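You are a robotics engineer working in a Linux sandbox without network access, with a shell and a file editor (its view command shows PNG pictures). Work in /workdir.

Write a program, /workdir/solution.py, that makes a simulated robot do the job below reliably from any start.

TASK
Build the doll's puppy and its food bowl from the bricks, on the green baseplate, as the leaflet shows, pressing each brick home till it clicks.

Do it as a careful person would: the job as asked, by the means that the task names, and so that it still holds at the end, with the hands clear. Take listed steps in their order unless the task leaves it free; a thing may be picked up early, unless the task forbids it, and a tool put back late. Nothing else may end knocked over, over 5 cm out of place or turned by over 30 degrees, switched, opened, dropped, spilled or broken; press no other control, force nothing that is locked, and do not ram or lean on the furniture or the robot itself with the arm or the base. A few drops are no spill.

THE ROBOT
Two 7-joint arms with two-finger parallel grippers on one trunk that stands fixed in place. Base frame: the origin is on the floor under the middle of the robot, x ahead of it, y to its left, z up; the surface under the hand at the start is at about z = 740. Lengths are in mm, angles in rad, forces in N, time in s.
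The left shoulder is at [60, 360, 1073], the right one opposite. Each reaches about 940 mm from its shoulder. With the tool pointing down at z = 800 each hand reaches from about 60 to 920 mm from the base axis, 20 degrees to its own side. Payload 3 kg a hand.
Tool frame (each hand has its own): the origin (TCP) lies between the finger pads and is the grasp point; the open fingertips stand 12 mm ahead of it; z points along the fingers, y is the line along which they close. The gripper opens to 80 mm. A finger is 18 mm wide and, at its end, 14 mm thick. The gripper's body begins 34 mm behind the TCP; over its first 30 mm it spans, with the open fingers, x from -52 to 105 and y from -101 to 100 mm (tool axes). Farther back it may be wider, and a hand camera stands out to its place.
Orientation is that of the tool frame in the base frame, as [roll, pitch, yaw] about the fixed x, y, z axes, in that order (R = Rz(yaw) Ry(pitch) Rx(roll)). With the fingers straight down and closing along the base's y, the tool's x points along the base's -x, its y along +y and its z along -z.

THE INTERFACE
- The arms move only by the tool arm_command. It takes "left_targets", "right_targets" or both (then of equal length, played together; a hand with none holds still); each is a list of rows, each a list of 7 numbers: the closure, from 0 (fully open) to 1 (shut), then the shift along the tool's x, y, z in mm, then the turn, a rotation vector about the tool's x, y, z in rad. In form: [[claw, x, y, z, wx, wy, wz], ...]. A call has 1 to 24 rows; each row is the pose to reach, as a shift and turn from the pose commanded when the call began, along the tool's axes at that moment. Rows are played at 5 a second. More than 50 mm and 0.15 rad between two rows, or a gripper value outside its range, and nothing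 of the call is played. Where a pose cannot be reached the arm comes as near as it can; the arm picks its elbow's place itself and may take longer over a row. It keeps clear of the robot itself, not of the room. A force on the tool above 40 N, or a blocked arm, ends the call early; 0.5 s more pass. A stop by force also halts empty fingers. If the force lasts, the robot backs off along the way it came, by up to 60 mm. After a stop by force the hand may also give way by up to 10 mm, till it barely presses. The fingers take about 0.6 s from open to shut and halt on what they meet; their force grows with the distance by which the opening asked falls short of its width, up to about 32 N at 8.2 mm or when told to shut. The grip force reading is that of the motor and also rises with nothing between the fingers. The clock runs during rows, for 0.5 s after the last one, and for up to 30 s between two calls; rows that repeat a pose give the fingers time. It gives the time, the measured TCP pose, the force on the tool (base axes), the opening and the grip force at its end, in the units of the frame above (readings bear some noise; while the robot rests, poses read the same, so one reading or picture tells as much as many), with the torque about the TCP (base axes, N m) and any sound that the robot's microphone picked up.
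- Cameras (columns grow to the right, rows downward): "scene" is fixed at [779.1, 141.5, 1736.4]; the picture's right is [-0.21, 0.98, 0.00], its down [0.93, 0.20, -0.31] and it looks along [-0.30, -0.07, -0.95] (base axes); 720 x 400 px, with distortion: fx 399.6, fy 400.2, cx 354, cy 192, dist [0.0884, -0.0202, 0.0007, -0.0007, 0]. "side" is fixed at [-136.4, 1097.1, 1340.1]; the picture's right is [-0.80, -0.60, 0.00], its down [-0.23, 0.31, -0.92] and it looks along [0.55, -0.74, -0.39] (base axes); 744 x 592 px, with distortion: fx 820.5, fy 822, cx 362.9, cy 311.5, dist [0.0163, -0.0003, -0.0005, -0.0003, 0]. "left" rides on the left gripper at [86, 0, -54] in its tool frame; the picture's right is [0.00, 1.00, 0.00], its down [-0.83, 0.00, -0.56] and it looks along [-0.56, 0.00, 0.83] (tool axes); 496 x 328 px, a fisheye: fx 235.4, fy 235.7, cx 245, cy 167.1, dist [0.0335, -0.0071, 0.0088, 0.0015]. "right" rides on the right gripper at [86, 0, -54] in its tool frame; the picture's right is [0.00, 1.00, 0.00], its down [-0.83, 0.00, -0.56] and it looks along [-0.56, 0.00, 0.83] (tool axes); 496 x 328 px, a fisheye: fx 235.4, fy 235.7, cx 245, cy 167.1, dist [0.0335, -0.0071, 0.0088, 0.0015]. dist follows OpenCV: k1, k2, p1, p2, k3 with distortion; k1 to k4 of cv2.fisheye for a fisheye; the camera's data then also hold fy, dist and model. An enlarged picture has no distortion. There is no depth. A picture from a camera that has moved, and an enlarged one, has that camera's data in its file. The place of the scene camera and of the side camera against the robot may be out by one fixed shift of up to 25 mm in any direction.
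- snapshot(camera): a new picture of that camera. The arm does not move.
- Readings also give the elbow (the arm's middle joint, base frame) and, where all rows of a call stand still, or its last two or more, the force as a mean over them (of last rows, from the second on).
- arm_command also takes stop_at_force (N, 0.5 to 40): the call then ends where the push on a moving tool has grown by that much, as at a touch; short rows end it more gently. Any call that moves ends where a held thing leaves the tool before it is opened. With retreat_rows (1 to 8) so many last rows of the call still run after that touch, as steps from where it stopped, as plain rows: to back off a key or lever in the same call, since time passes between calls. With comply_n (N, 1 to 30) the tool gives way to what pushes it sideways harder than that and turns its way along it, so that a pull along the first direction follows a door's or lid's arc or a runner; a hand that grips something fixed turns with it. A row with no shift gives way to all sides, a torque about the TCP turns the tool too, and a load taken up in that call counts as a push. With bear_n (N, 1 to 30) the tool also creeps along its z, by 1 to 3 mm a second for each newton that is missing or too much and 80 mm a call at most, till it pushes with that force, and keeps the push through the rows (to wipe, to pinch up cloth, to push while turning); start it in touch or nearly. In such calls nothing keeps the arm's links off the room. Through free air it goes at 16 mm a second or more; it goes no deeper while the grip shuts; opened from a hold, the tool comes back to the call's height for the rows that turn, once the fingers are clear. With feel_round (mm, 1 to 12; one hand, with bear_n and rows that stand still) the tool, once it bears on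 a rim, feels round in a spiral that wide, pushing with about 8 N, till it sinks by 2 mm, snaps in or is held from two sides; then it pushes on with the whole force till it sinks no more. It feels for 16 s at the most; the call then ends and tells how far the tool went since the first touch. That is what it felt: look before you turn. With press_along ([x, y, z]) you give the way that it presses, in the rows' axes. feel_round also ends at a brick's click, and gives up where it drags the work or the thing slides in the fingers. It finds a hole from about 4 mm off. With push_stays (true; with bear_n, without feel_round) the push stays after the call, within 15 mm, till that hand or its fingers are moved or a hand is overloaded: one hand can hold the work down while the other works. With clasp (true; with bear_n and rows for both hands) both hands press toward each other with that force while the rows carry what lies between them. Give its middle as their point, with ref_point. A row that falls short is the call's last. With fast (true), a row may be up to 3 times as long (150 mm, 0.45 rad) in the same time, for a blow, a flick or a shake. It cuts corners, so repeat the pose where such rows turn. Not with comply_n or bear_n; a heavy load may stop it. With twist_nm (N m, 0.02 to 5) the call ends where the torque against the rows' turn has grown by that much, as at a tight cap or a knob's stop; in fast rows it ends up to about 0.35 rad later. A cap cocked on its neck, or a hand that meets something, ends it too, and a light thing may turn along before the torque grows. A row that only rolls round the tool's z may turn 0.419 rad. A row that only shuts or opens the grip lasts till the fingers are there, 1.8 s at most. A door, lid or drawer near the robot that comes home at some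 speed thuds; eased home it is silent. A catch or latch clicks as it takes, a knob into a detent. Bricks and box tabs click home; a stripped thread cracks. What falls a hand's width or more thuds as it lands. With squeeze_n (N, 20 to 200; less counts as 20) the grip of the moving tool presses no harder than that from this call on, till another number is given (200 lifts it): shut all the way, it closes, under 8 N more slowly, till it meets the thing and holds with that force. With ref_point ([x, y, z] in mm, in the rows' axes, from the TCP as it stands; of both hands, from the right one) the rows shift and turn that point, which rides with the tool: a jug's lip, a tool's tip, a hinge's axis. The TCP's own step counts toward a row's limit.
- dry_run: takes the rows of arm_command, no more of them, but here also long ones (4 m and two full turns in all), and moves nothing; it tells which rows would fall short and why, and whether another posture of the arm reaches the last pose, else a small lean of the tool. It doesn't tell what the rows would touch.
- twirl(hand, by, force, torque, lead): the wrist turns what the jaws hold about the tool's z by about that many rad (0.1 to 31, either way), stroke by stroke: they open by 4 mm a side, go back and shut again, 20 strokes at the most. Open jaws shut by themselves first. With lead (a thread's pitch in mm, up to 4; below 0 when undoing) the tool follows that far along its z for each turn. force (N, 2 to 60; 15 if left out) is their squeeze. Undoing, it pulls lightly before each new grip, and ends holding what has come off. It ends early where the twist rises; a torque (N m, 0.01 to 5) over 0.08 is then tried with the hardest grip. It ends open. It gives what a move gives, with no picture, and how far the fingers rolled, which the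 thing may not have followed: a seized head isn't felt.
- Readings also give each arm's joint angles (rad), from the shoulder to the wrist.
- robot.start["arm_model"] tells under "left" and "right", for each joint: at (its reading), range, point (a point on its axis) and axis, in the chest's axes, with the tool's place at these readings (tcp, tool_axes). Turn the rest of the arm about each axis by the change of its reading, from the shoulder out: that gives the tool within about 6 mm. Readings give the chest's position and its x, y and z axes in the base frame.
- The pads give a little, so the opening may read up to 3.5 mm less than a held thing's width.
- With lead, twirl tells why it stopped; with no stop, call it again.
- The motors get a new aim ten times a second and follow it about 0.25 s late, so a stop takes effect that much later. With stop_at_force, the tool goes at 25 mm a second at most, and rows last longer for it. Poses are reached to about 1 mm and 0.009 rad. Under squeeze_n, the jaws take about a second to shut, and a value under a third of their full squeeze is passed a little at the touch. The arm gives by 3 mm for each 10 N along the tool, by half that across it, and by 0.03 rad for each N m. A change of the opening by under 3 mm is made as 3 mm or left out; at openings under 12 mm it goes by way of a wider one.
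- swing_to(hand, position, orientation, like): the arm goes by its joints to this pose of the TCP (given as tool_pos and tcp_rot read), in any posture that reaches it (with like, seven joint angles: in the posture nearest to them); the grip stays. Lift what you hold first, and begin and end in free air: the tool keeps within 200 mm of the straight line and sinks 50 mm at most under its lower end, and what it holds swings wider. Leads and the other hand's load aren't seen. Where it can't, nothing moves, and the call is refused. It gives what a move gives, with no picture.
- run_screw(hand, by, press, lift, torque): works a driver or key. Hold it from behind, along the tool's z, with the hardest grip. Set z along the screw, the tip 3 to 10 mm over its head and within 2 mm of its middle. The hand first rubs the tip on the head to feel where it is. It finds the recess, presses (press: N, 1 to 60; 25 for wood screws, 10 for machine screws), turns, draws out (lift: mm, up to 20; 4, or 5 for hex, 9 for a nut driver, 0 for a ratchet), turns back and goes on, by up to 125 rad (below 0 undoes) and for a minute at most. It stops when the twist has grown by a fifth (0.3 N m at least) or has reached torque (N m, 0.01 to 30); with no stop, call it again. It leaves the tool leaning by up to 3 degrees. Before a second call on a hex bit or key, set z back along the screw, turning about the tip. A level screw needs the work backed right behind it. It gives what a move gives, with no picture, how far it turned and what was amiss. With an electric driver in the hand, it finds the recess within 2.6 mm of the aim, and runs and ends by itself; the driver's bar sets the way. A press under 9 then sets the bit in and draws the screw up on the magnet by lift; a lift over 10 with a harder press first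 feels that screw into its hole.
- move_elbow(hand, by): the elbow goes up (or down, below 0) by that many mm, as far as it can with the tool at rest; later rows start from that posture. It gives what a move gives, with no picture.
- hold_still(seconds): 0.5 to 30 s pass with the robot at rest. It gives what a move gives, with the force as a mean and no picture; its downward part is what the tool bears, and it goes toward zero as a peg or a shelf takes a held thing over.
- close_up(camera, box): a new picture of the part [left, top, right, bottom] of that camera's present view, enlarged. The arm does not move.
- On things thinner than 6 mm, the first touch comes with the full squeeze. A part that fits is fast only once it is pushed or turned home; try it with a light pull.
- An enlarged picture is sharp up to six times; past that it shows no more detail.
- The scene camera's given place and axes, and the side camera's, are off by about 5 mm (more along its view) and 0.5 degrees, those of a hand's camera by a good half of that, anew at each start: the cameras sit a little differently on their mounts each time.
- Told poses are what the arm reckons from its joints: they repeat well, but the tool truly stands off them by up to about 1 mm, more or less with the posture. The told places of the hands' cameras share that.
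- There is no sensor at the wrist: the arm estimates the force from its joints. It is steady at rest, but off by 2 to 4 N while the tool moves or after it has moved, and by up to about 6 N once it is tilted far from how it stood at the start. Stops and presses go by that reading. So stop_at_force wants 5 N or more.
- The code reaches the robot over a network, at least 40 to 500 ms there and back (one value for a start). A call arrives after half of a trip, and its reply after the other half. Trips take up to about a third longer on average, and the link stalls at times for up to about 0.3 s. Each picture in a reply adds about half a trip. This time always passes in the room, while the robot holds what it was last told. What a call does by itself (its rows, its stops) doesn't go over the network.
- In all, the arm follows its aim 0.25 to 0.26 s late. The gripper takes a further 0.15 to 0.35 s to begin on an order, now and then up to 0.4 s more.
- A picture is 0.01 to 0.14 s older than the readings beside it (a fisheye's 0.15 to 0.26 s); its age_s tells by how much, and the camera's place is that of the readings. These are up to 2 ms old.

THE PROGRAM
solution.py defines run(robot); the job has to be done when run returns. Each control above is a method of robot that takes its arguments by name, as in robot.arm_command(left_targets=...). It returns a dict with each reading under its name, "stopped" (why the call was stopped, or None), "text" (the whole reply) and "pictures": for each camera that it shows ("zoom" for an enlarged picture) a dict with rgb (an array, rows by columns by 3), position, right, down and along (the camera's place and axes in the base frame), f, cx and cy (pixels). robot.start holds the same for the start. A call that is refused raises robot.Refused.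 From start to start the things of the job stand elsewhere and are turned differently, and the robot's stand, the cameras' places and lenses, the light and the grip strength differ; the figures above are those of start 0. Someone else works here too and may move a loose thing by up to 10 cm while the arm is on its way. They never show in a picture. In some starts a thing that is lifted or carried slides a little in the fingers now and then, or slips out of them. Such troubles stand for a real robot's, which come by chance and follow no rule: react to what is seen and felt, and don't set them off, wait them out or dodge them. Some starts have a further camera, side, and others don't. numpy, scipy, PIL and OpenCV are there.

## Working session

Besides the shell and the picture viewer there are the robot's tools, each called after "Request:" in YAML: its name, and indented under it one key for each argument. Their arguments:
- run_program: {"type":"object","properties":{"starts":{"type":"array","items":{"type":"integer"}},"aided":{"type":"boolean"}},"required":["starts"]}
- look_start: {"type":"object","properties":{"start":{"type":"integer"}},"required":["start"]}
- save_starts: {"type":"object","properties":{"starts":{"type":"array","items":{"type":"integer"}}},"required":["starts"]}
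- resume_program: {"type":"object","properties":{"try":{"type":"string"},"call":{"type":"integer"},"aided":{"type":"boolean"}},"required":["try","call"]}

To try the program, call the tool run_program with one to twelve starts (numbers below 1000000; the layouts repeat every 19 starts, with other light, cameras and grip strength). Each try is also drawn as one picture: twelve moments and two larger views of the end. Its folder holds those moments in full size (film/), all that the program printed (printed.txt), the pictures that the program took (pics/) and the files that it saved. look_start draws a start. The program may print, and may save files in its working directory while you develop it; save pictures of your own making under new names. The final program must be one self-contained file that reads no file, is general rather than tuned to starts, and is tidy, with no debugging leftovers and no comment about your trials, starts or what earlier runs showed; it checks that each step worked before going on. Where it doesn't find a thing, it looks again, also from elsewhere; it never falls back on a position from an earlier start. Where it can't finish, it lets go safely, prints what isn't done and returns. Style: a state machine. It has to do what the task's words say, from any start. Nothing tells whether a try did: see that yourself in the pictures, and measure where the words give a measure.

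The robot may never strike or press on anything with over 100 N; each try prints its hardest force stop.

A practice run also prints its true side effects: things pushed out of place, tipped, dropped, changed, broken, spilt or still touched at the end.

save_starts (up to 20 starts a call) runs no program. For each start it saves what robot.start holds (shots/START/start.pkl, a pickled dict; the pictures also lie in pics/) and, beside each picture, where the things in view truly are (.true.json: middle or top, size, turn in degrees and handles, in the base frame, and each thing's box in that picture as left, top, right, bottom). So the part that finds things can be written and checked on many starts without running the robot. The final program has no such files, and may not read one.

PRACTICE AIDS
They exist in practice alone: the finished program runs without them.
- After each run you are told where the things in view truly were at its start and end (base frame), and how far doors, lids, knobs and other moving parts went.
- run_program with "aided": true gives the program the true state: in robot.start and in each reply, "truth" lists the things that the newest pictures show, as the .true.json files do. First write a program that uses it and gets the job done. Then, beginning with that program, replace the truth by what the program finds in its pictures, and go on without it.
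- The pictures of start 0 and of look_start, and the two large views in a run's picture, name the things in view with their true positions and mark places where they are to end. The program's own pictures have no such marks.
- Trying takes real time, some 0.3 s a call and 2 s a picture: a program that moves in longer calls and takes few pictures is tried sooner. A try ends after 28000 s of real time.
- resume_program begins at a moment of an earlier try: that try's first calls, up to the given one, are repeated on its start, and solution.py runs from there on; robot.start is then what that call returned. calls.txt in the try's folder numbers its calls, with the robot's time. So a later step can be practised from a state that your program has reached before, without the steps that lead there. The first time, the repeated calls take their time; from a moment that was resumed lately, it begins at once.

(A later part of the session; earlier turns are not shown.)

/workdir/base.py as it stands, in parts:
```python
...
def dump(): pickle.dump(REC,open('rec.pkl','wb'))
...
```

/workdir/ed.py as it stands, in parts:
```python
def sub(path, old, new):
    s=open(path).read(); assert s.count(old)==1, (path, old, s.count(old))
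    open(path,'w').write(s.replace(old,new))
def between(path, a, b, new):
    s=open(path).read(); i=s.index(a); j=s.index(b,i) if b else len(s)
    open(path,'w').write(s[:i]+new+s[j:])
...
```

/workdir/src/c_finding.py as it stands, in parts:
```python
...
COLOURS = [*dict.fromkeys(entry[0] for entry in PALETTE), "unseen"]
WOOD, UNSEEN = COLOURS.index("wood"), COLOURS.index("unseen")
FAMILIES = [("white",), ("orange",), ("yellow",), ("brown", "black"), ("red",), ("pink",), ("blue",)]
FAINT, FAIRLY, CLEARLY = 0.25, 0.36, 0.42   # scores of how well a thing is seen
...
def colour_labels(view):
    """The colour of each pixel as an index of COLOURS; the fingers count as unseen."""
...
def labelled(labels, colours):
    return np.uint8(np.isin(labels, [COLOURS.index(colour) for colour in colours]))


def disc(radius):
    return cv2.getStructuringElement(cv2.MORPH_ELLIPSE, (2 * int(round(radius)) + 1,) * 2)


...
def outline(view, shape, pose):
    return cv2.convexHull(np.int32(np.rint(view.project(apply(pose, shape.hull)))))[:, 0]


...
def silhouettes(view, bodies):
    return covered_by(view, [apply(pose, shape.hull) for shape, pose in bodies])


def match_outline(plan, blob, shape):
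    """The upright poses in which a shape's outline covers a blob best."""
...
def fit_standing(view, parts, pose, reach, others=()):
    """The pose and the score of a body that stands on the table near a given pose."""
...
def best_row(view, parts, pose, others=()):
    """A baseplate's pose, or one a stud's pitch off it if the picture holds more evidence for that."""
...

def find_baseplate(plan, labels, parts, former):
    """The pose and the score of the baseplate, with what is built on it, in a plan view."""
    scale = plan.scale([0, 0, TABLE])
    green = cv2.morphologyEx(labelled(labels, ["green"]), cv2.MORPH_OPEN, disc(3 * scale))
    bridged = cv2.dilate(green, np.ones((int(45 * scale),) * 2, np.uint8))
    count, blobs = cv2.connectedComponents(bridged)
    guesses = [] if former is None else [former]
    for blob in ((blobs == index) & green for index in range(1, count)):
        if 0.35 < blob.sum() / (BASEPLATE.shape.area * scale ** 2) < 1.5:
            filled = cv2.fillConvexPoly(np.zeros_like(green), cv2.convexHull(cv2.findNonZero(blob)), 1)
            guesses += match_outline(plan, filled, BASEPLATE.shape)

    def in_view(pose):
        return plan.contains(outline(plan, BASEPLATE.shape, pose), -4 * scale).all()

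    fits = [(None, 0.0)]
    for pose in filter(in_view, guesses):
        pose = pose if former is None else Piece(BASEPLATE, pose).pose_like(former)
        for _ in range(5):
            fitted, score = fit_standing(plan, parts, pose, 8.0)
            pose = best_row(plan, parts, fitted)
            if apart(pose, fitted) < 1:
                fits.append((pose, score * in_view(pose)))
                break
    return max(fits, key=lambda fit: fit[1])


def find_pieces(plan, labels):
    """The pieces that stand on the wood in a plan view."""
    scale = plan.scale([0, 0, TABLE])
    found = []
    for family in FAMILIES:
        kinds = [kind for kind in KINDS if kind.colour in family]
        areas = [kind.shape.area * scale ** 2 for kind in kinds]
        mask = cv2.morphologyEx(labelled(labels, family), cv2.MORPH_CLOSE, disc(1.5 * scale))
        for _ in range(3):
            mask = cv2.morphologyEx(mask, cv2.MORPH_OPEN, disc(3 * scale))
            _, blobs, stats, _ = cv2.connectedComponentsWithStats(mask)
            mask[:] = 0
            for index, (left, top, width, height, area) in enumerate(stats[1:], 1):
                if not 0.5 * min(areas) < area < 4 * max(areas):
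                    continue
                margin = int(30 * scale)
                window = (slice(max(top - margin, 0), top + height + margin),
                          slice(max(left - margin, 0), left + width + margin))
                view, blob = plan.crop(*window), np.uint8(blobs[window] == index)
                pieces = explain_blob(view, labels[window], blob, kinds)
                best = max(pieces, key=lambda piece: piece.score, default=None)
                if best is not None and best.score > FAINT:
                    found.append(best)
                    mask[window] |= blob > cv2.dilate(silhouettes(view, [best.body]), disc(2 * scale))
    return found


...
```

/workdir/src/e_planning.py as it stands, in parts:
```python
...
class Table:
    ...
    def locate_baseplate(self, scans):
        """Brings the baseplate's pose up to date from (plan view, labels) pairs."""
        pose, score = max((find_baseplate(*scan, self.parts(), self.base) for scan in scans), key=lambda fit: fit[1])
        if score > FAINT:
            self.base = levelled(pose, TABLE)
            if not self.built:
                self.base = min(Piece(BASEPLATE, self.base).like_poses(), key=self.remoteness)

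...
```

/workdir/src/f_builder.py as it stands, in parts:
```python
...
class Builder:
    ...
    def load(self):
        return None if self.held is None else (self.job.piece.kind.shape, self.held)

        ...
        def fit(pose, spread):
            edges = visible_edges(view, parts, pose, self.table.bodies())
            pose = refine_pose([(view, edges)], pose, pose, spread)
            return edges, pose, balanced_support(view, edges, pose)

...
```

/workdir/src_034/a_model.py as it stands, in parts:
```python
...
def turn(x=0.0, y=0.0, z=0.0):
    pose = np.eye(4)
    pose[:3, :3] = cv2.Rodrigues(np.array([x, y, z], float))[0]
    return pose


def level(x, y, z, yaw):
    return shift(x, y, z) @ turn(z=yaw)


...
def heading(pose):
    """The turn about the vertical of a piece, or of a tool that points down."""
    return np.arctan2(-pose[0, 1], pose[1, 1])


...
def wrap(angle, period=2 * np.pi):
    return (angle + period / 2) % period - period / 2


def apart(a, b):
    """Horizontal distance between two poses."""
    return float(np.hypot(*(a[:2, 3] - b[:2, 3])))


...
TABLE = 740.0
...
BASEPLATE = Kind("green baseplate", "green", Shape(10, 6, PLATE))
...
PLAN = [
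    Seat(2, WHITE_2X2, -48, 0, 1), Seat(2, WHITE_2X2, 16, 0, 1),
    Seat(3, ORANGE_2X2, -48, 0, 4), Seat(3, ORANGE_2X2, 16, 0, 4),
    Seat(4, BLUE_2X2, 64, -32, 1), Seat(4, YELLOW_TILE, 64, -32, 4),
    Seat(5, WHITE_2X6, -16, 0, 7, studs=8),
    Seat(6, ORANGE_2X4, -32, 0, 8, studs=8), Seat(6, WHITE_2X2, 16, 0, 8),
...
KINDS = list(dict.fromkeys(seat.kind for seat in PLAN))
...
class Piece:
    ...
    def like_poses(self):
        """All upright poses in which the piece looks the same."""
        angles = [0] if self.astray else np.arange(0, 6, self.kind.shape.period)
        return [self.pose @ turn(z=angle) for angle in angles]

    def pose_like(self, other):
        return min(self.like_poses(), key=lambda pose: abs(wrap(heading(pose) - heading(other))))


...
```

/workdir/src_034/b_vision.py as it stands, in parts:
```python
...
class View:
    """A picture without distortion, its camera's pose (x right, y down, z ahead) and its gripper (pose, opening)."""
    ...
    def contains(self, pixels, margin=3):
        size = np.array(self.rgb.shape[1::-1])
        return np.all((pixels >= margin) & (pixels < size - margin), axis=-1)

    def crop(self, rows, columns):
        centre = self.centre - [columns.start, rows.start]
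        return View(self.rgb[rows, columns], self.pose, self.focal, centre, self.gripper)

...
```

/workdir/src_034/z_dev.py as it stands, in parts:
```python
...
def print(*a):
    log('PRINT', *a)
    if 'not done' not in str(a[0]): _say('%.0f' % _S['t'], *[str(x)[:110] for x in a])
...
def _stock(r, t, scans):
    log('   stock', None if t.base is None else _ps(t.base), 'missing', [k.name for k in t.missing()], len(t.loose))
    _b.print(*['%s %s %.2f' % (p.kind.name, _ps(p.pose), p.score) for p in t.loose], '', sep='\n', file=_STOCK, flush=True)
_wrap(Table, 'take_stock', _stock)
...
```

View /workdir/v/m.png

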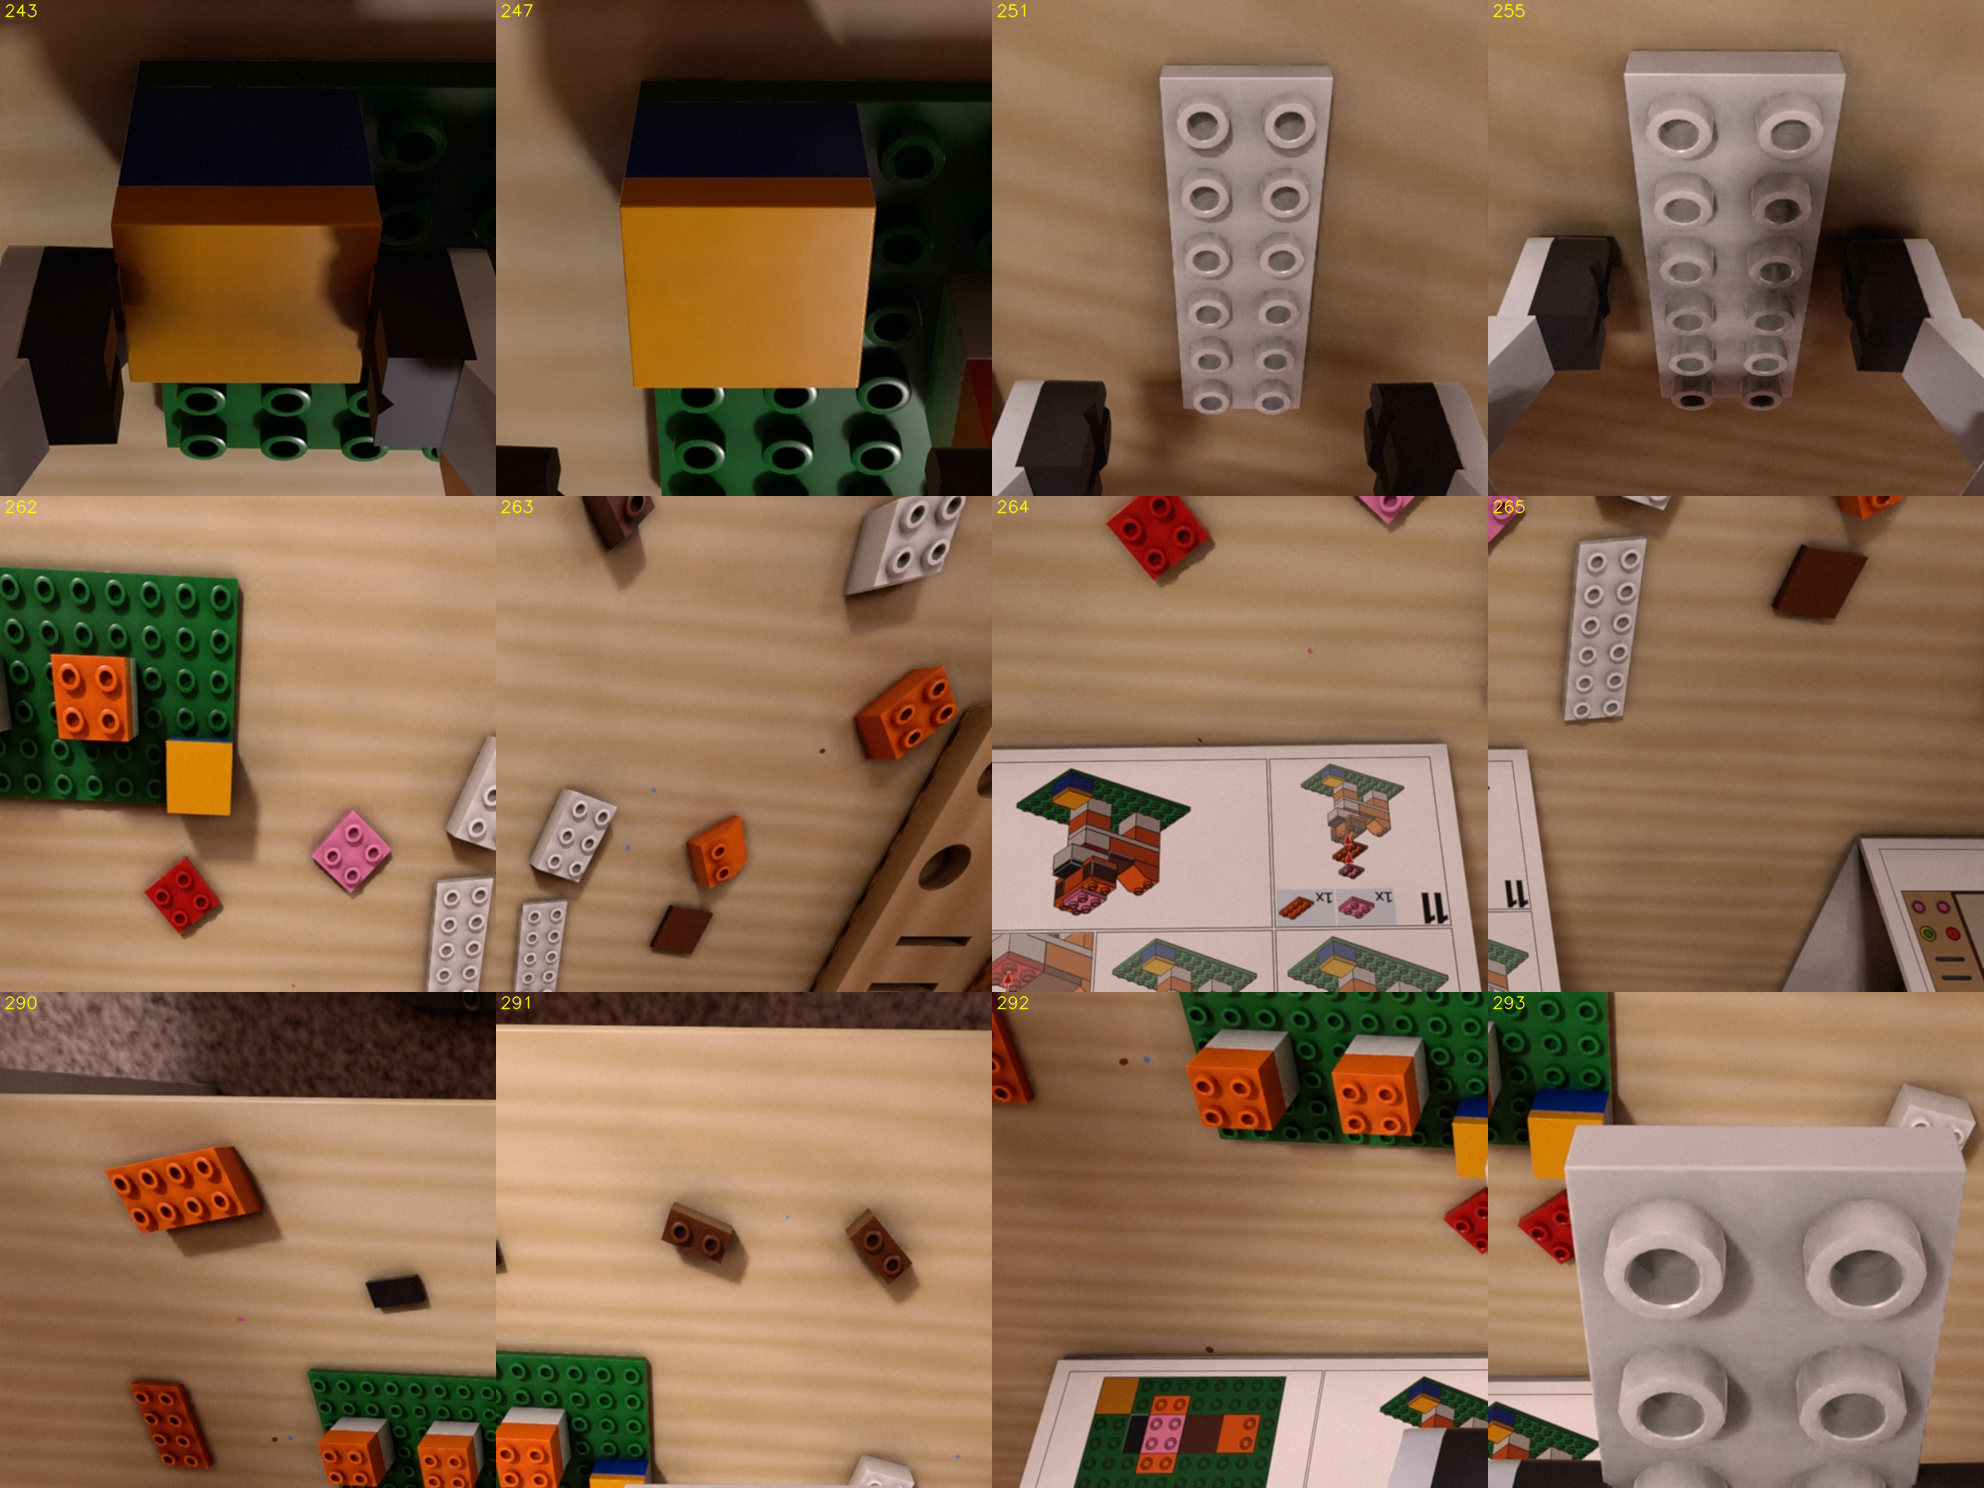

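```bash
cd /workdir; cat ld.py; cat ed.py; ls -d runs/* | awk -F_ '{print $1}' | uniq -c | tail -20; du -sh runs; sed -n '/^class Piece/,/^$/p;/^class Piece/,+45p' src/a_model.py | head -70; grep -n "base\b" runs/032_start*/log.txt | head -5
```

```text
# load a Builder state of a dev run offline: b=load(run,call,state)
from dv import *
import io
_NAMED=[*PLAN,*KINDS,BASEPLATE,*[k.shape for k in KINDS]]
def load(run,call=None,state='choose'):
    S,big=pickle.load(open('/workdir/runs/%s/states.pkl'%run,'rb'))
    key=max(k for k in S if k[1]==state and (call is None or k[0]<=call))
    class U(pickle.Unpickler):
        def persistent_load(s,p): return {'g':globals(),'n':_NAMED,'r':[None,None],'b':big}[p[0]][p[1]]
    return U(io.BytesIO(S[key])).load()
def tilt(q): return np.degrees(np.arccos(np.clip(q[2,2],-1,1)))
def sub(path, old, new):
    s=open(path).read(); assert s.count(old)==1, (path, old, s.count(old))
    open(path,'w').write(s.replace(old,new))
def between(path, a, b, new):
    s=open(path).read(); i=s.index(a); j=s.index(b,i) if b else len(s)
    open(path,'w').write(s[:i]+new+s[j:])
A,V,C,D,P,B,Z=['src/'+n+'.py' for n in 'a_model b_vision c_finding d_arm e_planning f_builder z_dev'.split()]
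      1 runs/014
      1 runs/015
      1 runs/016
      1 runs/017
      4 runs/018
     12 runs/019
      1 runs/020
      1 runs/021
      8 runs/022
      3 runs/023
      8 runs/024
      8 runs/025
      1 runs/026
      1 runs/027
     10 runs/028
      1 runs/029
     12 runs/030
     12 runs/032
      1 runs/033
     12 runs/034
9.5G	runs
class Piece:
class Piece:
    kind: Kind
    kind: Kind
    pose: np.ndarray
    pose: np.ndarray
    score: float = 1.0
    score: float = 1.0


    @property
    def body(self):
        return self.kind.shape, self.pose

    @property
    def astray(self):
        """Whether it does anything but stand upright on the table."""
        return not np.allclose(self.pose[2], [0, 0, 1, TABLE])

    def like_poses(self):
        """All upright poses in which the piece looks the same."""
        angles = [0] if self.astray else np.arange(0, 6, self.kind.shape.period)
        return [self.pose @ turn(z=angle) for angle in angles]

    def pose_like(self, other):
        return min(self.like_poses(), key=lambda pose: abs(wrap(heading(pose) - heading(other))))


# ---------------------------------------------------------------- the gripper, in its tool frame

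TIP, FINGER_HALF, WIDEST = 12.0, 9.4, 80.0
# Boxes, each given by its x, y and z ranges; a finger's y counts from its pad.
FINGER = [((-FINGER_HALF, FINGER_HALF), (0, 14.5), (-7, TIP)), ((-10, 10), (8, 18), (-13, -5)),
          ((-10, 10), (8, 21), (-13, -9)), ((-10.5, 10.5), (12, 24), (-17, -13)),
          ((-10.5, 10.5), (12, 26.5), (-35, -17))]
PALM = ((-22, 22), (-101, 101), (-66, -34))
HOUSING = [((-30, 30), (-101, 101), (-112, -66)), ((-55, 0), (-15, 15), (-112, -45)),
           ((0, 106), (-18, 18), (-112, -50)), ((-48, 48), (-92, 48), (-170, -110)),
           ((-75, 75), (-75, 75), (-260, -150))]


def finger_blocks(opening):
    near = [(x, (opening / 2 + y[0], opening / 2 + y[1]), z) for x, y, z in FINGER]
    return near + [(x, (-y[1], -y[0]), z) for x, y, z in near]


def pad_edges(opening):
    """The edges of the black finger pads that a hand's camera sees."""
    lines = np.array([[(8.6, 9.5, 9.0), (9.6, 9.0, -6.7)], [(8.6, 3.0, 9.0), (8.6, 12.0, 9.0)],
                      [(9.6, 3.0, -6.7), (9.6, 9.0, -6.7)], [(-7.5, 2.0, -6.7), (-7.5, 7.9, -6.7)],
                      [(9.6, 7.9, -6.7), (-7.5, 7.9, -6.7)]]) + [0, opening / 2, 0]
runs/032_start0/log.txt:15:  29.2    base [515.6 -0.2 740.0 | -91.5]
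runs/032_start0/log.txt:37:  67.3    base [513.7 0.1 740.0 | -91.6]
runs/032_start0/log.txt:53: 120.0    base [515.2 0.0 740.0 | -91.6]
runs/032_start0/log.txt:113: 187.4    base [515.6 -2.0 740.0 | -91.6]
runs/032_start0/log.txt:256: 361.2    base [514.9 -1.8 740.0 | -91.0]
```

```bash
cd /workdir; cat dv.py; cat > bp0.py <<'E'
import pickle,glob,numpy as np,re
out=[]
for d in sorted(glob.glob('runs/03[02]_*'))+sorted(glob.glob('runs/028_*')):
    try: R=pickle.load(open(d+'/rec.pkl','rb'))
    except Exception as e: print(d,e); continue
    L=[l for l in open(d+'/log.txt') if re.match(r'\s*[\d.]+\s+base ',l)]
    S=R['scans'] or []
    if len(L)!=len(S): print(d,len(L),len(S)); continue
    for l,s in zip(L,S):
        t=s[-1][4][0]
        r=[r for r in R['rec'] if np.allclose(r['tool'],t) and r['state'] in('recover','survey')]
        if not r or 'False' in l: continue
        r=r[-1]; v=[float(x) for x in re.findall(r'-?[\d.]+',l.split('base')[1])]
        held=None if r['held'] is None else (r['kind'],r['tool']@r['held'])
        out.append(dict(run=d[5:],t=l.split()[0],scan=s,built=r['built'],former=r['base'],after=v,held=held,state=r['state']))
print(len(out), np.bincount([len(o['built']) for o in out]))
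pickle.dump(out,open('/tmp/bp.pkl','wb'))
E
python3 bp0.py; ls -la /tmp/bp.pkl; df -h /workdir | tail -1
```

```text
import pickle,time,sys,glob
exec(''.join(open(f).read() for f in sorted(glob.glob('/workdir/src/[a-y]_*.py'))))
np.set_printoptions(precision=2,suppress=True,linewidth=200)
def campose(p):
    T=np.eye(4);M=np.stack([p['right'],p['down'],p['along']],1);U,_,V=np.linalg.svd(M);T[:3,:3]=U@V;T[:3,3]=p['position'];return T
def mkview(p,corr=np.eye(4)): return View(p['rgb'],campose(p)@corr,p['f'],(p['cx'],p['cy']))
def tool(r):
    T=np.eye(4);T[:3,:3]=r['R'];T[:3,3]=r['p'];return T
def draw(view,items,k=2,gain=1.3):
    im=cv2.convertScaleAbs(cv2.resize(view.rgb,None,fx=k,fy=k,interpolation=cv2.INTER_CUBIC),alpha=gain)
    for n,(e,pose) in enumerate(items):
        for u in view.project(apply(pose,e.points)):
            cv2.circle(im,tuple(int(round(((x+.5)*k-.5)*16)) for x in u),14,[(0,255,255),(255,0,255),(0,255,0),(255,255,0)][n%4],-1,cv2.LINE_AA,4)
    return im
def save(ims,cols,name='m'):
    h=max(i.shape[0] for i in ims);w=max(i.shape[1] for i in ims)
    o=np.zeros((h*((len(ims)+cols-1)//cols),w*cols,3),np.uint8)
    for n,i in enumerate(ims): o[h*(n//cols):h*(n//cols)+i.shape[0],w*(n%cols):w*(n%cols)+i.shape[1]]=i
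    cv2.imwrite(f'/workdir/v/{name}.png',o[...,::-1])
LC=np.array([(200,170,120),(255,255,255),(255,120,0),(255,230,0),(110,50,10),(220,0,0),(255,100,200),(0,0,255),(0,160,0),(30,30,30),(90,0,90)],np.uint8)
def annotate(pv,found,labels=None):
    im=cv2.convertScaleAbs(pv.rgb,alpha=1.2) if labels is None else LC[labels]
    im=np.ascontiguousarray(im)
    for p in found:
        o=outline(pv,*p.body);cv2.polylines(im,[o],True,(0,255,255),1)
        cv2.putText(im,'%s %.2f'%(p.kind.name,p.score),(int(o[:,0].min())-20,int(o[:,1].min())-3),0,.42,(0,0,160),1,cv2.LINE_AA)
    return im
259 [51 10 13 12 10 40  9  7  9  8 16 18  4  8  5  7 21  4  4  3]
-rw-r--r-- 1 agent agent 86944476 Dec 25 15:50 /tmp/bp.pkl
/dev/vda        252G   12G   70G  14% /
```

```bash
cd /workdir; python3 - <<'E'
from ed import *
sub(C,'''def find_baseplate(plan, labels, parts, former):''','''def colours_agree(view, labels, parts, pose):
    """How far colours bear out a baseplate's pose: no wood shows through it, and no green through its pieces."""
    plate, *pieces = [(shape, pose @ at) for shape, at in parts]
    on_pieces = silhouettes(view, pieces) > 0
    faults = labels[silhouettes(view, [plate]) > on_pieces] == WOOD, labels[on_pieces] == GREEN
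    return np.prod([1 - fault.sum() / max(len(fault), 1) for fault in faults])


def find_baseplate(plan, labels, parts, former):''')
sub(C,'''WOOD, UNSEEN = COLOURS.index("wood"), COLOURS.index("unseen")''','''WOOD, GREEN, UNSEEN = map(COLOURS.index, ("wood", "green", "unseen"))''')
sub(C,'''    green = cv2.morphologyEx(labelled(labels, ["green"]), cv2.MORPH_OPEN, disc(3 * scale))''','''    green = cv2.morphologyEx(np.uint8(labels == GREEN), cv2.MORPH_OPEN, disc(3 * scale))''')
sub(C,'''            guesses += match_outline(plan, filled, BASEPLATE.shape)
''','''            guesses += [pose for match in match_outline(plan, filled, BASEPLATE.shape)
                        for pose in Piece(BASEPLATE, match).like_poses()]
''')
sub(C,'''        pose = pose if former is None else Piece(BASEPLATE, pose).pose_like(former)
''','')
sub(C,'''fits.append((pose, score * in_view(pose)))''','''fits.append((pose, score * in_view(pose) * colours_agree(plan, labels, parts, pose)))''')
E
cat > bp1.py <<'E'
from dv import *
D=pickle.load(open('/tmp/bp.pkl','rb'))
a,n=int(sys.argv[1]),int(sys.argv[2])
rng=np.random.default_rng(a)
def err(p,T):
    if p is None: return (999,999)
    return apart(p,T),abs(np.degrees(wrap(heading(p)-heading(T))))
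for i,o in list(enumerate(D))[a::n]:
    T=level(*o['after'][:3],np.radians(o['after'][3]))
    parts=[(BASEPLATE.shape,np.eye(4))]+[(PLAN[k].kind.shape,PLAN[k].pose) for k in o['built']]
    plans=[View(cv2.imdecode(s[0],1),*s[1:]) for s in o['scan']]
    plans=[p for p in plans if p.contains(outline(p,BASEPLATE.shape,T),-8).all()] or plans
    plan=plans[0]; labels=colour_labels(plan)
    if o['held'] is not None: labels[cv2.dilate(silhouettes(plan,[(KINDS[o['held'][0]].shape,o['held'][1])]),disc(30))>0]=UNSEEN
    inv=plan.contains(outline(plan,BASEPLATE.shape,T),-8).all()
    out=[]
    def rep(tag,p,s):
        e=err(p,T); ok=e[0]<4 and (e[1]<2 or (not o['built'] and e[1]>178))
        out.append('%s %s %.2f'%(tag,'ok' if ok else 'none' if s==0 else 'BAD(%.0f,%.0f)'%e,s))
    t0=time.time()
    rep('flip',*find_baseplate(plan,labels,parts,T@turn(z=np.pi)))
    t1=time.time()-t0
    F=T@turn(z=np.pi); fp,fs=fit_standing(plan,parts,F,8.0)
    out.append('agree %.2f flipped %.2f*%.2f'%(colours_agree(plan,labels,parts,T),fs,colours_agree(plan,labels,parts,fp)))
    if inv:
      for _ in range(2):
        px=outline(plan,BASEPLATE.shape,T); lo,hi=px.min(0),px.max(0); ax=rng.integers(2); f=rng.uniform(.08,.55); H,W=plan.rgb.shape[:2]
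        sl=[slice(0,W),slice(0,H)]
        sl[ax]=slice(max(0,int(lo[ax]+f*(hi-lo)[ax])),(W,H)[ax]) if rng.integers(2) else slice(0,int(hi[ax]-f*(hi-lo)[ax]))
        rep('cut%d/%.2f'%(ax,f),*find_baseplate(plan.crop(sl[1],sl[0]),labels[sl[1],sl[0]],parts,T))
    print(i,o['run'],o['t'],'n',len(o['built']),'inview',int(inv),'held',int(o['held'] is not None),*out,'%.1fs'%t1,sep=' | ',flush=True)
E
(OMP_NUM_THREADS=1 timeout 560 python3 bp1.py 0 2 > /tmp/bp_0.txt 2>&1 &  OMP_NUM_THREADS=1 timeout 560 python3 bp1.py 1 2 > /tmp/bp_1.txt 2>&1; wait); cat /tmp/bp_?.txt | wc -l; cat /tmp/bp_?.txt | sort -n | head -30
```

```text
259
0 | 030_start19 | 30.2 | n | 0 | inview | 1 | held | 0 | flip ok 0.48 | agree 0.96 flipped 0.50*0.95 | cut1/0.21 none 0.00 | cut0/0.09 none 0.00 | 0.6s
1 | 030_start19 | 65.8 | n | 0 | inview | 1 | held | 0 | flip ok 0.56 | agree 0.97 flipped 0.57*0.97 | cut0/0.53 none 0.00 | cut0/0.53 none 0.00 | 0.5s
2 | 030_start19 | 893.8 | n | 18 | inview | 1 | held | 0 | flip ok 0.69 | agree 0.95 flipped 0.41*0.79 | cut0/0.51 none 0.00 | cut1/0.42 none 0.00 | 1.9s
3 | 030_start20 | 28.5 | n | 0 | inview | 1 | held | 0 | flip ok 0.69 | agree 0.96 flipped 0.72*0.97 | cut0/0.28 none 0.00 | cut0/0.27 none 0.00 | 0.5s
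4 | 030_start20 | 62.0 | n | 0 | inview | 1 | held | 0 | flip ok 0.80 | agree 0.99 flipped 0.82*0.98 | cut1/0.52 none 0.00 | cut0/0.08 none 0.00 | 0.5s
5 | 030_start21 | 26.6 | n | 0 | inview | 1 | held | 0 | flip ok 0.69 | agree 0.96 flipped 0.72*0.97 | cut1/0.09 none 0.00 | cut1/0.33 none 0.00 | 0.5s
6 | 030_start21 | 853.5 | n | 18 | inview | 0 | held | 0 | flip none 0.00 | agree 0.93 flipped 0.41*0.52 | 1.5s
7 | 030_start22 | 25.7 | n | 0 | inview | 1 | held | 0 | flip ok 0.48 | agree 0.96 flipped 0.50*0.96 | cut1/0.45 none 0.00 | cut0/0.29 none 0.00 | 0.5s
8 | 030_start22 | 56.0 | n | 0 | inview | 1 | held | 0 | flip ok 0.64 | agree 0.96 flipped 0.67*0.96 | cut0/0.10 none 0.00 | cut1/0.16 none 0.00 | 0.4s
9 | 030_start22 | 305.5 | n | 5 | inview | 1 | held | 0 | flip ok 0.54 | agree 0.94 flipped 0.34*0.49 | cut1/0.27 none 0.00 | cut1/0.20 none 0.00 | 0.5s
10 | 030_start22 | 455.3 | n | 7 | inview | 0 | held | 0 | flip none 0.00 | agree 0.93 flipped 0.36*0.36 | 0.0s
11 | 030_start22 | 727.9 | n | 13 | inview | 0 | held | 0 | flip none 0.00 | agree 0.97 flipped 0.47*0.63 | 0.1s
12 | 030_start23 | 21.6 | n | 0 | inview | 1 | held | 0 | flip ok 0.73 | agree 0.96 flipped 0.76*0.96 | cut0/0.33 none 0.00 | cut0/0.28 none 0.00 | 0.6s
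13 | 030_start24 | 27.4 | n | 0 | inview | 1 | held | 0 | flip ok 0.76 | agree 0.99 flipped 0.77*0.99 | cut0/0.21 none 0.00 | cut0/0.54 none 0.00 | 0.5s
14 | 030_start24 | 61.5 | n | 0 | inview | 1 | held | 0 | flip ok 0.81 | agree 0.99 flipped 0.82*0.99 | cut0/0.14 none 0.00 | cut0/0.38 BAD(45,90) 0.27 | 0.5s
15 | 030_start24 | 182.4 | n | 2 | inview | 0 | held | 0 | flip none 0.00 | agree 0.96 flipped 0.55*0.43 | 0.1s
16 | 030_start25 | 30.3 | n | 0 | inview | 1 | held | 0 | flip ok 0.70 | agree 0.96 flipped 0.73*0.96 | cut0/0.26 none 0.00 | cut0/0.54 none 0.00 | 0.5s
17 | 030_start25 | 131.1 | n | 2 | inview | 0 | held | 0 | flip none 0.00 | agree 1.00 flipped 0.00*1.00 | 0.0s
18 | 030_start25 | 662.3 | n | 14 | inview | 1 | held | 0 | flip ok 0.64 | agree 0.96 flipped 0.41*0.73 | cut0/0.39 none 0.00 | cut1/0.26 none 0.00 | 1.4s
19 | 030_start26 | 22.0 | n | 0 | inview | 1 | held | 0 | flip ok 0.62 | agree 0.94 flipped 0.65*0.96 | cut1/0.42 none 0.00 | cut0/0.21 none 0.00 | 0.6s
20 | 030_start26 | 49.9 | n | 0 | inview | 1 | held | 0 | flip ok 0.74 | agree 0.96 flipped 0.77*0.96 | cut1/0.42 none 0.00 | cut1/0.23 none 0.00 | 0.5s
21 | 030_start27 | 24.9 | n | 0 | inview | 1 | held | 0 | flip ok 0.72 | agree 0.96 flipped 0.74*0.97 | cut1/0.54 none 0.00 | cut0/0.13 none 0.00 | 0.6s
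22 | 030_start28 | 23.5 | n | 0 | inview | 1 | held | 0 | flip ok 0.69 | agree 0.98 flipped 0.71*0.97 | cut0/0.50 none 0.00 | cut0/0.25 none 0.00 | 0.5s
23 | 030_start28 | 76.0 | n | 1 | inview | 0 | held | 0 | flip none 0.00 | agree 1.00 flipped 0.00*1.00 | 0.0s
24 | 030_start28 | 544.8 | n | 11 | inview | 0 | held | 0 | flip none 0.00 | agree 0.98 flipped 0.44*0.77 | 0.0s
25 | 030_start29 | 21.1 | n | 0 | inview | 1 | held | 0 | flip ok 0.69 | agree 0.99 flipped 0.70*0.99 | cut0/0.45 none 0.00 | cut0/0.51 none 0.00 | 0.5s
26 | 030_start29 | 664.8 | n | 16 | inview | 0 | held | 0 | flip none 0.00 | agree 0.98 flipped 0.35*0.88 | 0.0s
27 | 030_start37 | 29.9 | n | 0 | inview | 1 | held | 0 | flip ok 0.54 | agree 0.95 flipped 0.57*0.95 | cut0/0.33 none 0.00 | cut1/0.11 none 0.00 | 0.5s
28 | 030_start37 | 492.3 | n | 9 | inview | 0 | held | 0 | flip none 0.00 | agree 1.00 flipped 0.30*0.26 | 0.0s
29 | 030_start37 | 577.6 | n | 10 | inview | 0 | held | 0 | flip none 0.00 | agree 1.00 flipped 0.00*1.00 | 0.0s
```

```bash
cd /workdir; cat /tmp/bp_?.txt | sort -n | grep BAD | cut -c1-170; echo; cat /tmp/bp_?.txt | grep 'inview | 1' | grep -o 'flip [a-zA-Z]* [0-9.]*' | sort -k3 -n | head -8; echo; cat /tmp/bp_?.txt | grep 'inview | 1' | python3 -c "
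import sys,re
r=[]
for l in sys.stdin:
    n=int(l.split('|')[4]); s=float(re.search(r'flip \S+ ([\d.]+)',l)[1]); a,b=map(float,re.search(r'flipped ([\d.]+)\*([\d.]+)',l).groups())
    if n: r.append((round(a*b/max(s,.01),2),n,s,l.split('|')[0]))
print(sorted(r)[-8:])"; cat /tmp/bp_?.txt | grep -c 'inview | 0'
```

```text
14 | 030_start24 | 61.5 | n | 0 | inview | 1 | held | 0 | flip ok 0.81 | agree 0.99 flipped 0.82*0.99 | cut0/0.14 none 0.00 | cut0/0.38 BAD(45,90) 0.27 | 0.5s
36 | 032_start0 | 981.8 | n | 15 | inview | 1 | held | 0 | flip BAD(0,180) 0.25 | agree 0.96 flipped 0.32*0.77 | cut1/0.11 none 0.00 | cut1/0.15 none 0.00 | 0.4s
53 | 032_start10 | 1314.6 | n | 9 | inview | 1 | held | 0 | flip BAD(0,180) 0.38 | agree 0.99 flipped 0.49*0.77 | cut0/0.28 none 0.00 | cut1/0.09 none 0.00 | 0.3s
54 | 032_start10 | 1767.6 | n | 12 | inview | 1 | held | 0 | flip BAD(0,180) 0.32 | agree 1.00 flipped 0.41*0.78 | cut0/0.43 none 0.00 | cut1/0.52 none 0.00 | 0.3s
63 | 032_start11 | 1230.4 | n | 14 | inview | 1 | held | 0 | flip BAD(0,180) 0.34 | agree 0.98 flipped 0.38*0.88 | cut0/0.23 none 0.00 | cut0/0.16 none 0.00 | 0.4s
110 | 032_start3 | 37.1 | n | 0 | inview | 1 | held | 0 | flip ok 0.62 | agree 0.96 flipped 0.64*0.97 | cut0/0.37 BAD(46,90) 0.21 | cut1/0.25 none 0.00 | 0.6s
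123 | 032_start5 | 705.5 | n | 9 | inview | 1 | held | 0 | flip BAD(0,180) 0.35 | agree 0.98 flipped 0.40*0.87 | cut1/0.31 none 0.00 | cut1/0.14 none 0.00 | 0.3s
126 | 032_start5 | 1184.0 | n | 15 | inview | 1 | held | 0 | flip BAD(0,180) 0.27 | agree 0.97 flipped 0.33*0.82 | cut0/0.39 none 0.00 | cut1/0.41 none 0.00 | 0.4s
133 | 032_start7 | 1394.8 | n | 10 | inview | 1 | held | 0 | flip BAD(0,180) 0.24 | agree 0.95 flipped 0.38*0.64 | cut1/0.48 none 0.00 | cut1/0.42 none 0.00 | 0.8s
136 | 032_start7 | 1585.1 | n | 10 | inview | 1 | held | 0 | flip BAD(0,180) 0.32 | agree 0.97 flipped 0.39*0.82 | cut1/0.17 none 0.00 | cut0/0.46 none 0.00 | 1.8s
138 | 032_start7 | 1704.9 | n | 10 | inview | 1 | held | 0 | flip BAD(1,180) 0.28 | agree 0.95 flipped 0.40*0.72 | cut0/0.53 none 0.00 | cut1/0.43 none 0.00 | 1.3s
139 | 032_start7 | 1758.8 | n | 10 | inview | 1 | held | 0 | flip BAD(0,180) 0.31 | agree 0.96 flipped 0.39*0.80 | cut1/0.23 none 0.00 | cut0/0.52 none 0.00 | 1.6s
142 | 028_start10 | 186.9 | n | 3 | inview | 1 | held | 0 | flip BAD(0,180) 0.25 | agree 0.99 flipped 0.51*0.49 | cut0/0.16 none 0.00 | cut1/0.51 none 0.00 | 0.2s
145 | 028_start10 | 709.5 | n | 11 | inview | 1 | held | 0 | flip BAD(0,180) 0.32 | agree 0.99 flipped 0.37*0.85 | cut0/0.31 none 0.00 | cut1/0.21 none 0.00 | 0.3s
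146 | 028_start10 | 805.6 | n | 12 | inview | 1 | held | 0 | flip BAD(0,180) 0.32 | agree 0.99 flipped 0.41*0.79 | cut1/0.35 none 0.00 | cut1/0.33 none 0.00 | 0.3s
147 | 028_start10 | 1012.5 | n | 16 | inview | 1 | held | 0 | flip BAD(32,180) 0.20 | agree 0.99 flipped 0.33*0.87 | cut1/0.29 none 0.00 | cut1/0.51 none 0.00 | 1.1s
148 | 028_start10 | 1217.5 | n | 16 | inview | 1 | held | 0 | flip BAD(98,42) 0.15 | agree 0.08 flipped 0.07*0.10 | cut1/0.12 none 0.00 | cut1/0.35 none 0.00 | 2.5s
149 | 028_start10 | 1252.4 | n | 16 | inview | 1 | held | 0 | flip BAD(97,138) 0.15 | agree 0.06 flipped 0.07*0.11 | cut0/0.22 none 0.00 | cut0/0.20 BAD(97,138) 0.15 | 1.
150 | 028_start10 | 1477.8 | n | 16 | inview | 1 | held | 0 | flip BAD(103,140) 0.14 | agree 0.11 flipped 0.09*0.10 | cut0/0.44 none 0.00 | cut1/0.36 none 0.00 | 1.1s
151 | 028_start10 | 1681.0 | n | 16 | inview | 1 | held | 1 | flip BAD(99,43) 0.14 | agree 0.07 flipped 0.08*0.09 | cut0/0.36 BAD(99,43) 0.14 | cut0/0.38 BAD(99,43) 0.14 
152 | 028_start10 | 1694.0 | n | 16 | inview | 1 | held | 1 | flip BAD(93,46) 0.12 | agree 0.14 flipped 0.08*0.27 | cut1/0.17 none 0.00 | cut0/0.17 BAD(93,46) 0.11 | 1.1s
153 | 028_start10 | 1705.8 | n | 16 | inview | 1 | held | 0 | flip BAD(105,45) 0.11 | agree 0.12 flipped 0.07*0.24 | cut0/0.44 none 0.00 | cut0/0.29 none 0.00 | 2.1s
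154 | 028_start10 | 1809.0 | n | 16 | inview | 1 | held | 0 | flip BAD(91,135) 0.09 | agree 0.11 flipped 0.07*0.29 | cut1/0.36 none 0.00 | cut1/0.11 none 0.00 | 1.7s
155 | 028_start10 | 1913.8 | n | 16 | inview | 1 | held | 1 | flip BAD(97,135) 0.14 | agree 0.13 flipped 0.08*0.18 | cut0/0.30 none 0.00 | cut1/0.18 none 0.00 | 1.0s
156 | 028_start10 | 1930.9 | n | 16 | inview | 1 | held | 0 | flip BAD(10,177) 0.02 | agree 0.17 flipped 0.08*0.27 | cut1/0.43 none 0.00 | cut0/0.26 none 0.00 | 0.5s
161 | 028_start11 | 675.8 | n | 10 | inview | 1 | held | 0 | flip BAD(0,180) 0.29 | agree 0.97 flipped 0.36*0.81 | cut0/0.42 none 0.00 | cut0/0.22 none 0.00 | 0.3s
174 | 028_start12 | 1067.0 | n | 11 | inview | 1 | held | 0 | flip BAD(0,180) 0.32 | agree 0.96 flipped 0.37*0.87 | cut1/0.45 none 0.00 | cut0/0.35 none 0.00 | 0.4s
177 | 028_start12 | 1696.0 | n | 11 | inview | 1 | held | 0 | flip BAD(0,180) 0.32 | agree 0.96 flipped 0.37*0.86 | cut0/0.16 none 0.00 | cut1/0.33 none 0.00 | 0.4s
218 | 028_start2 | 1031.6 | n | 18 | inview | 1 | held | 0 | flip BAD(0,180) 0.30 | agree 0.95 flipped 0.36*0.83 | cut1/0.52 none 0.00 | cut0/0.47 none 0.00 | 0.4s
219 | 028_start8 | 22.6 | n | 0 | inview | 1 | held | 0 | flip ok 0.73 | agree 0.97 flipped 0.76*0.97 | cut1/0.12 none 0.00 | cut1/0.37 BAD(45,90) 0.24 | 0.6s
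233 | 028_start8 | 832.3 | n | 5 | inview | 1 | held | 0 | flip BAD(0,179) 0.30 | agree 0.94 flipped 0.42*0.71 | cut0/0.35 none 0.00 | cut0/0.30 none 0.00 | 0.7s
234 | 028_start8 | 873.1 | n | 5 | inview | 1 | held | 0 | flip BAD(0,180) 0.19 | agree 0.93 flipped 0.37*0.52 | cut0/0.24 none 0.00 | cut1/0.17 BAD(57,159) 0.07 | 0.7s
235 | 028_start8 | 913.3 | n | 5 | inview | 1 | held | 0 | flip ok 0.64 | agree 0.95 flipped 0.42*0.35 | cut1/0.11 BAD(40,151) 0.09 | cut1/0.34 none 0.00 | 1.1s
236 | 028_start8 | 956.2 | n | 5 | inview | 1 | held | 0 | flip BAD(0,180) 0.26 | agree 0.94 flipped 0.39*0.67 | cut0/0.09 none 0.00 | cut1/0.50 none 0.00 | 0.5s
239 | 028_start8 | 1102.7 | n | 5 | inview | 1 | held | 0 | flip ok 0.62 | agree 0.95 flipped 0.37*0.66 | cut0/0.35 none 0.00 | cut0/0.10 BAD(32,180) 0.42 | 0.6s
243 | 028_start8 | 1291.5 | n | 5 | inview | 1 | held | 0 | flip ok 0.65 | agree 0.95 flipped 0.38*0.49 | cut0/0.11 BAD(32,180) 0.42 | cut0/0.10 none 0.00 | 0.5s
244 | 028_start8 | 1336.0 | n | 5 | inview | 1 | held | 0 | flip BAD(51,90) 0.24 | agree 0.95 flipped 0.42*0.42 | cut1/0.55 none 0.00 | cut1/0.15 BAD(43,158) 0.09 | 1.6s
245 | 028_start8 | 1378.8 | n | 5 | inview | 1 | held | 0 | flip ok 0.64 | agree 0.96 flipped 0.37*0.65 | cut0/0.12 BAD(51,90) 0.27 | cut0/0.35 none 0.00 | 1.1s
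246 | 028_start8 | 1433.3 | n | 5 | inview | 1 | held | 0 | flip BAD(0,180) 0.19 | agree 0.96 flipped 0.38*0.50 | cut0/0.41 none 0.00 | cut1/0.23 none 0.00 | 2.5s
247 | 028_start8 | 1475.5 | n | 5 | inview | 1 | held | 0 | flip BAD(0,180) 0.20 | agree 0.97 flipped 0.44*0.44 | cut0/0.21 none 0.00 | cut0/0.47 none 0.00 | 1.9s
258 | 028_start9 | 1017.6 | n | 14 | inview | 1 | held | 0 | flip BAD(0,180) 0.31 | agree 0.96 flipped 0.38*0.82 | cut0/0.09 none 0.00 | cut0/0.17 none 0.00 | 0.3s

flip ok 0.30
flip ok 0.45
flip ok 0.48
flip ok 0.48
flip ok 0.49
flip ok 0.52
flip ok 0.54
flip ok 0.54

[(1.01, 10, 0.29, '161 '), (1.01, 10, 0.31, '139 '), (1.01, 11, 0.32, '174 '), (1.01, 12, 0.32, '146 '), (1.01, 14, 0.31, '258 '), (1.03, 10, 0.28, '138 '), (1.08, 16, 0.02, '156 '), (1.44, 16, 0.2, '147 ')]
79
```

```bash
cd /workdir; python3 - <<'E'
from ed import *
between(C,'def find_baseplate(','def find_pieces(','''def find_baseplate(plan, labels, parts, former):
    """The pose and the score of the baseplate, with what is built on it, if a plan view shows all of it."""
    scale = plan.scale([0, 0, TABLE])
    green = cv2.morphologyEx(np.uint8(labels == GREEN), cv2.MORPH_OPEN, disc(3 * scale))
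    bridged = cv2.dilate(green, np.ones((int(45 * scale),) * 2, np.uint8))
    count, blobs = cv2.connectedComponents(bridged)
    guesses = [] if former is None else [former]
    for blob in ((blobs == index) & green for index in range(1, count)):
        if 0.25 < blob.sum() / (BASEPLATE.shape.area * scale ** 2) < 1.5:
            filled = cv2.fillConvexPoly(np.zeros_like(green), cv2.convexHull(cv2.findNonZero(blob)), 1)
            guesses += match_outline(plan, filled, BASEPLATE.shape)
    fits = []
    for pose in (pose for guess in guesses for pose in Piece(BASEPLATE, guess).like_poses()):
        for _ in range(5):
            fitted, score = fit_standing(plan, parts, pose, 8.0)
            pose = best_row(plan, parts, fitted)
            if apart(pose, fitted) < 1:
                fits.append((pose, score * colours_agree(plan, labels, parts, pose)))
                break
    pose, score = max(fits, key=lambda fit: fit[1], default=(None, 0.0))
    whole = score > 0 and plan.contains(outline(plan, BASEPLATE.shape, pose), -4 * scale).all()
    return (pose, score) if whole else (None, 0.0)


''')
sub(C,'''        if score > FAINT:
            self.base = levelled''','''        if score > (FAINT if self.base is None else FAIRLY):
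            self.base = levelled''')
E
sed -i "s/^    if inv:/    rep('lost',*find_baseplate(plan,labels,parts,shift(*rng.uniform(-70,70,2))@T@turn(z=rng.uniform(-.5,.5))))\n    if inv:/" bp1.py
(OMP_NUM_THREADS=1 timeout 570 python3 bp1.py 0 2 > /tmp/bp_0.txt 2>&1 &  OMP_NUM_THREADS=1 timeout 570 python3 bp1.py 1 2 > /tmp/bp_1.txt 2>&1; wait); cat /tmp/bp_?.txt | wc -l;  cat /tmp/bp_?.txt | sort -n | grep -E 'BAD|inview . 1.*(flip|lost) none' | grep -v '028_start10 . 1[2-9]' | cut -c1-190
```

```text
259
74 | 032_start12 | 1354.2 | n | 16 | inview | 0 | held | 0 | flip none 0.00 | agree 0.97 flipped 0.37*0.82 | lost BAD(46,154) 0.07 | 0.7s
136 | 032_start7 | 1585.1 | n | 10 | inview | 1 | held | 0 | flip ok 0.62 | agree 0.97 flipped 0.39*0.82 | lost BAD(9,9) 0.15 | cut1/0.10 none 0.00 | cut0/0.52 none 0.00 | 1.7s
138 | 032_start7 | 1704.9 | n | 10 | inview | 1 | held | 0 | flip ok 0.69 | agree 0.95 flipped 0.40*0.72 | lost BAD(7,8) 0.15 | cut1/0.30 none 0.00 | cut1/0.40 none 0.00 | 1.2s
145 | 028_start10 | 709.5 | n | 11 | inview | 1 | held | 0 | flip ok 0.55 | agree 0.99 flipped 0.37*0.85 | lost BAD(62,8) 0.03 | cut1/0.46 none 0.00 | cut0/0.21 none 0.00 | 0.6s
215 | 028_start2 | 584.7 | n | 11 | inview | 0 | held | 0 | flip none 0.00 | agree 0.94 flipped 0.44*0.79 | lost BAD(31,180) 0.34 | 2.1s
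233 | 028_start8 | 832.3 | n | 5 | inview | 1 | held | 0 | flip ok 0.61 | agree 0.94 flipped 0.42*0.71 | lost BAD(32,179) 0.45 | cut0/0.19 none 0.00 | cut1/0.41 none 0.00 | 0.8s
234 | 028_start8 | 873.1 | n | 5 | inview | 1 | held | 0 | flip ok 0.60 | agree 0.93 flipped 0.37*0.52 | lost BAD(35,6) 0.09 | cut0/0.30 none 0.00 | cut1/0.12 none 0.00 | 0.9s
236 | 028_start8 | 956.2 | n | 5 | inview | 1 | held | 0 | flip ok 0.60 | agree 0.94 flipped 0.39*0.67 | lost BAD(55,143) 0.11 | cut0/0.15 none 0.00 | cut1/0.29 none 0.00 | 0.7s
244 | 028_start8 | 1336.0 | n | 5 | inview | 1 | held | 0 | flip ok 0.57 | agree 0.95 flipped 0.42*0.42 | lost BAD(51,90) 0.24 | cut0/0.46 none 0.00 | cut1/0.14 none 0.00 | 1.9s
247 | 028_start8 | 1475.5 | n | 5 | inview | 1 | held | 0 | flip ok 0.59 | agree 0.97 flipped 0.44*0.44 | lost BAD(36,90) 0.18 | cut1/0.10 none 0.00 | cut0/0.49 none 0.00 | 2.1s
248 | 028_start8 | 1519.8 | n | 5 | inview | 1 | held | 0 | flip ok 0.61 | agree 0.97 flipped 0.36*0.64 | lost none 0.00 | cut0/0.42 none 0.00 | cut0/0.54 none 0.00 | 1.2sTraceback (most recent call last):
  File "<stdin>", line 27, in <module>
  File "/workdir/ed.py", line 2, in sub
    s=open(path).read(); assert s.count(old)==1, (path, old, s.count(old))
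                                ^^^^^^^^^^^^^^^
AssertionError: ('src/c_finding.py', '        if score > FAINT:\n            self.base = levelled', 0)
```

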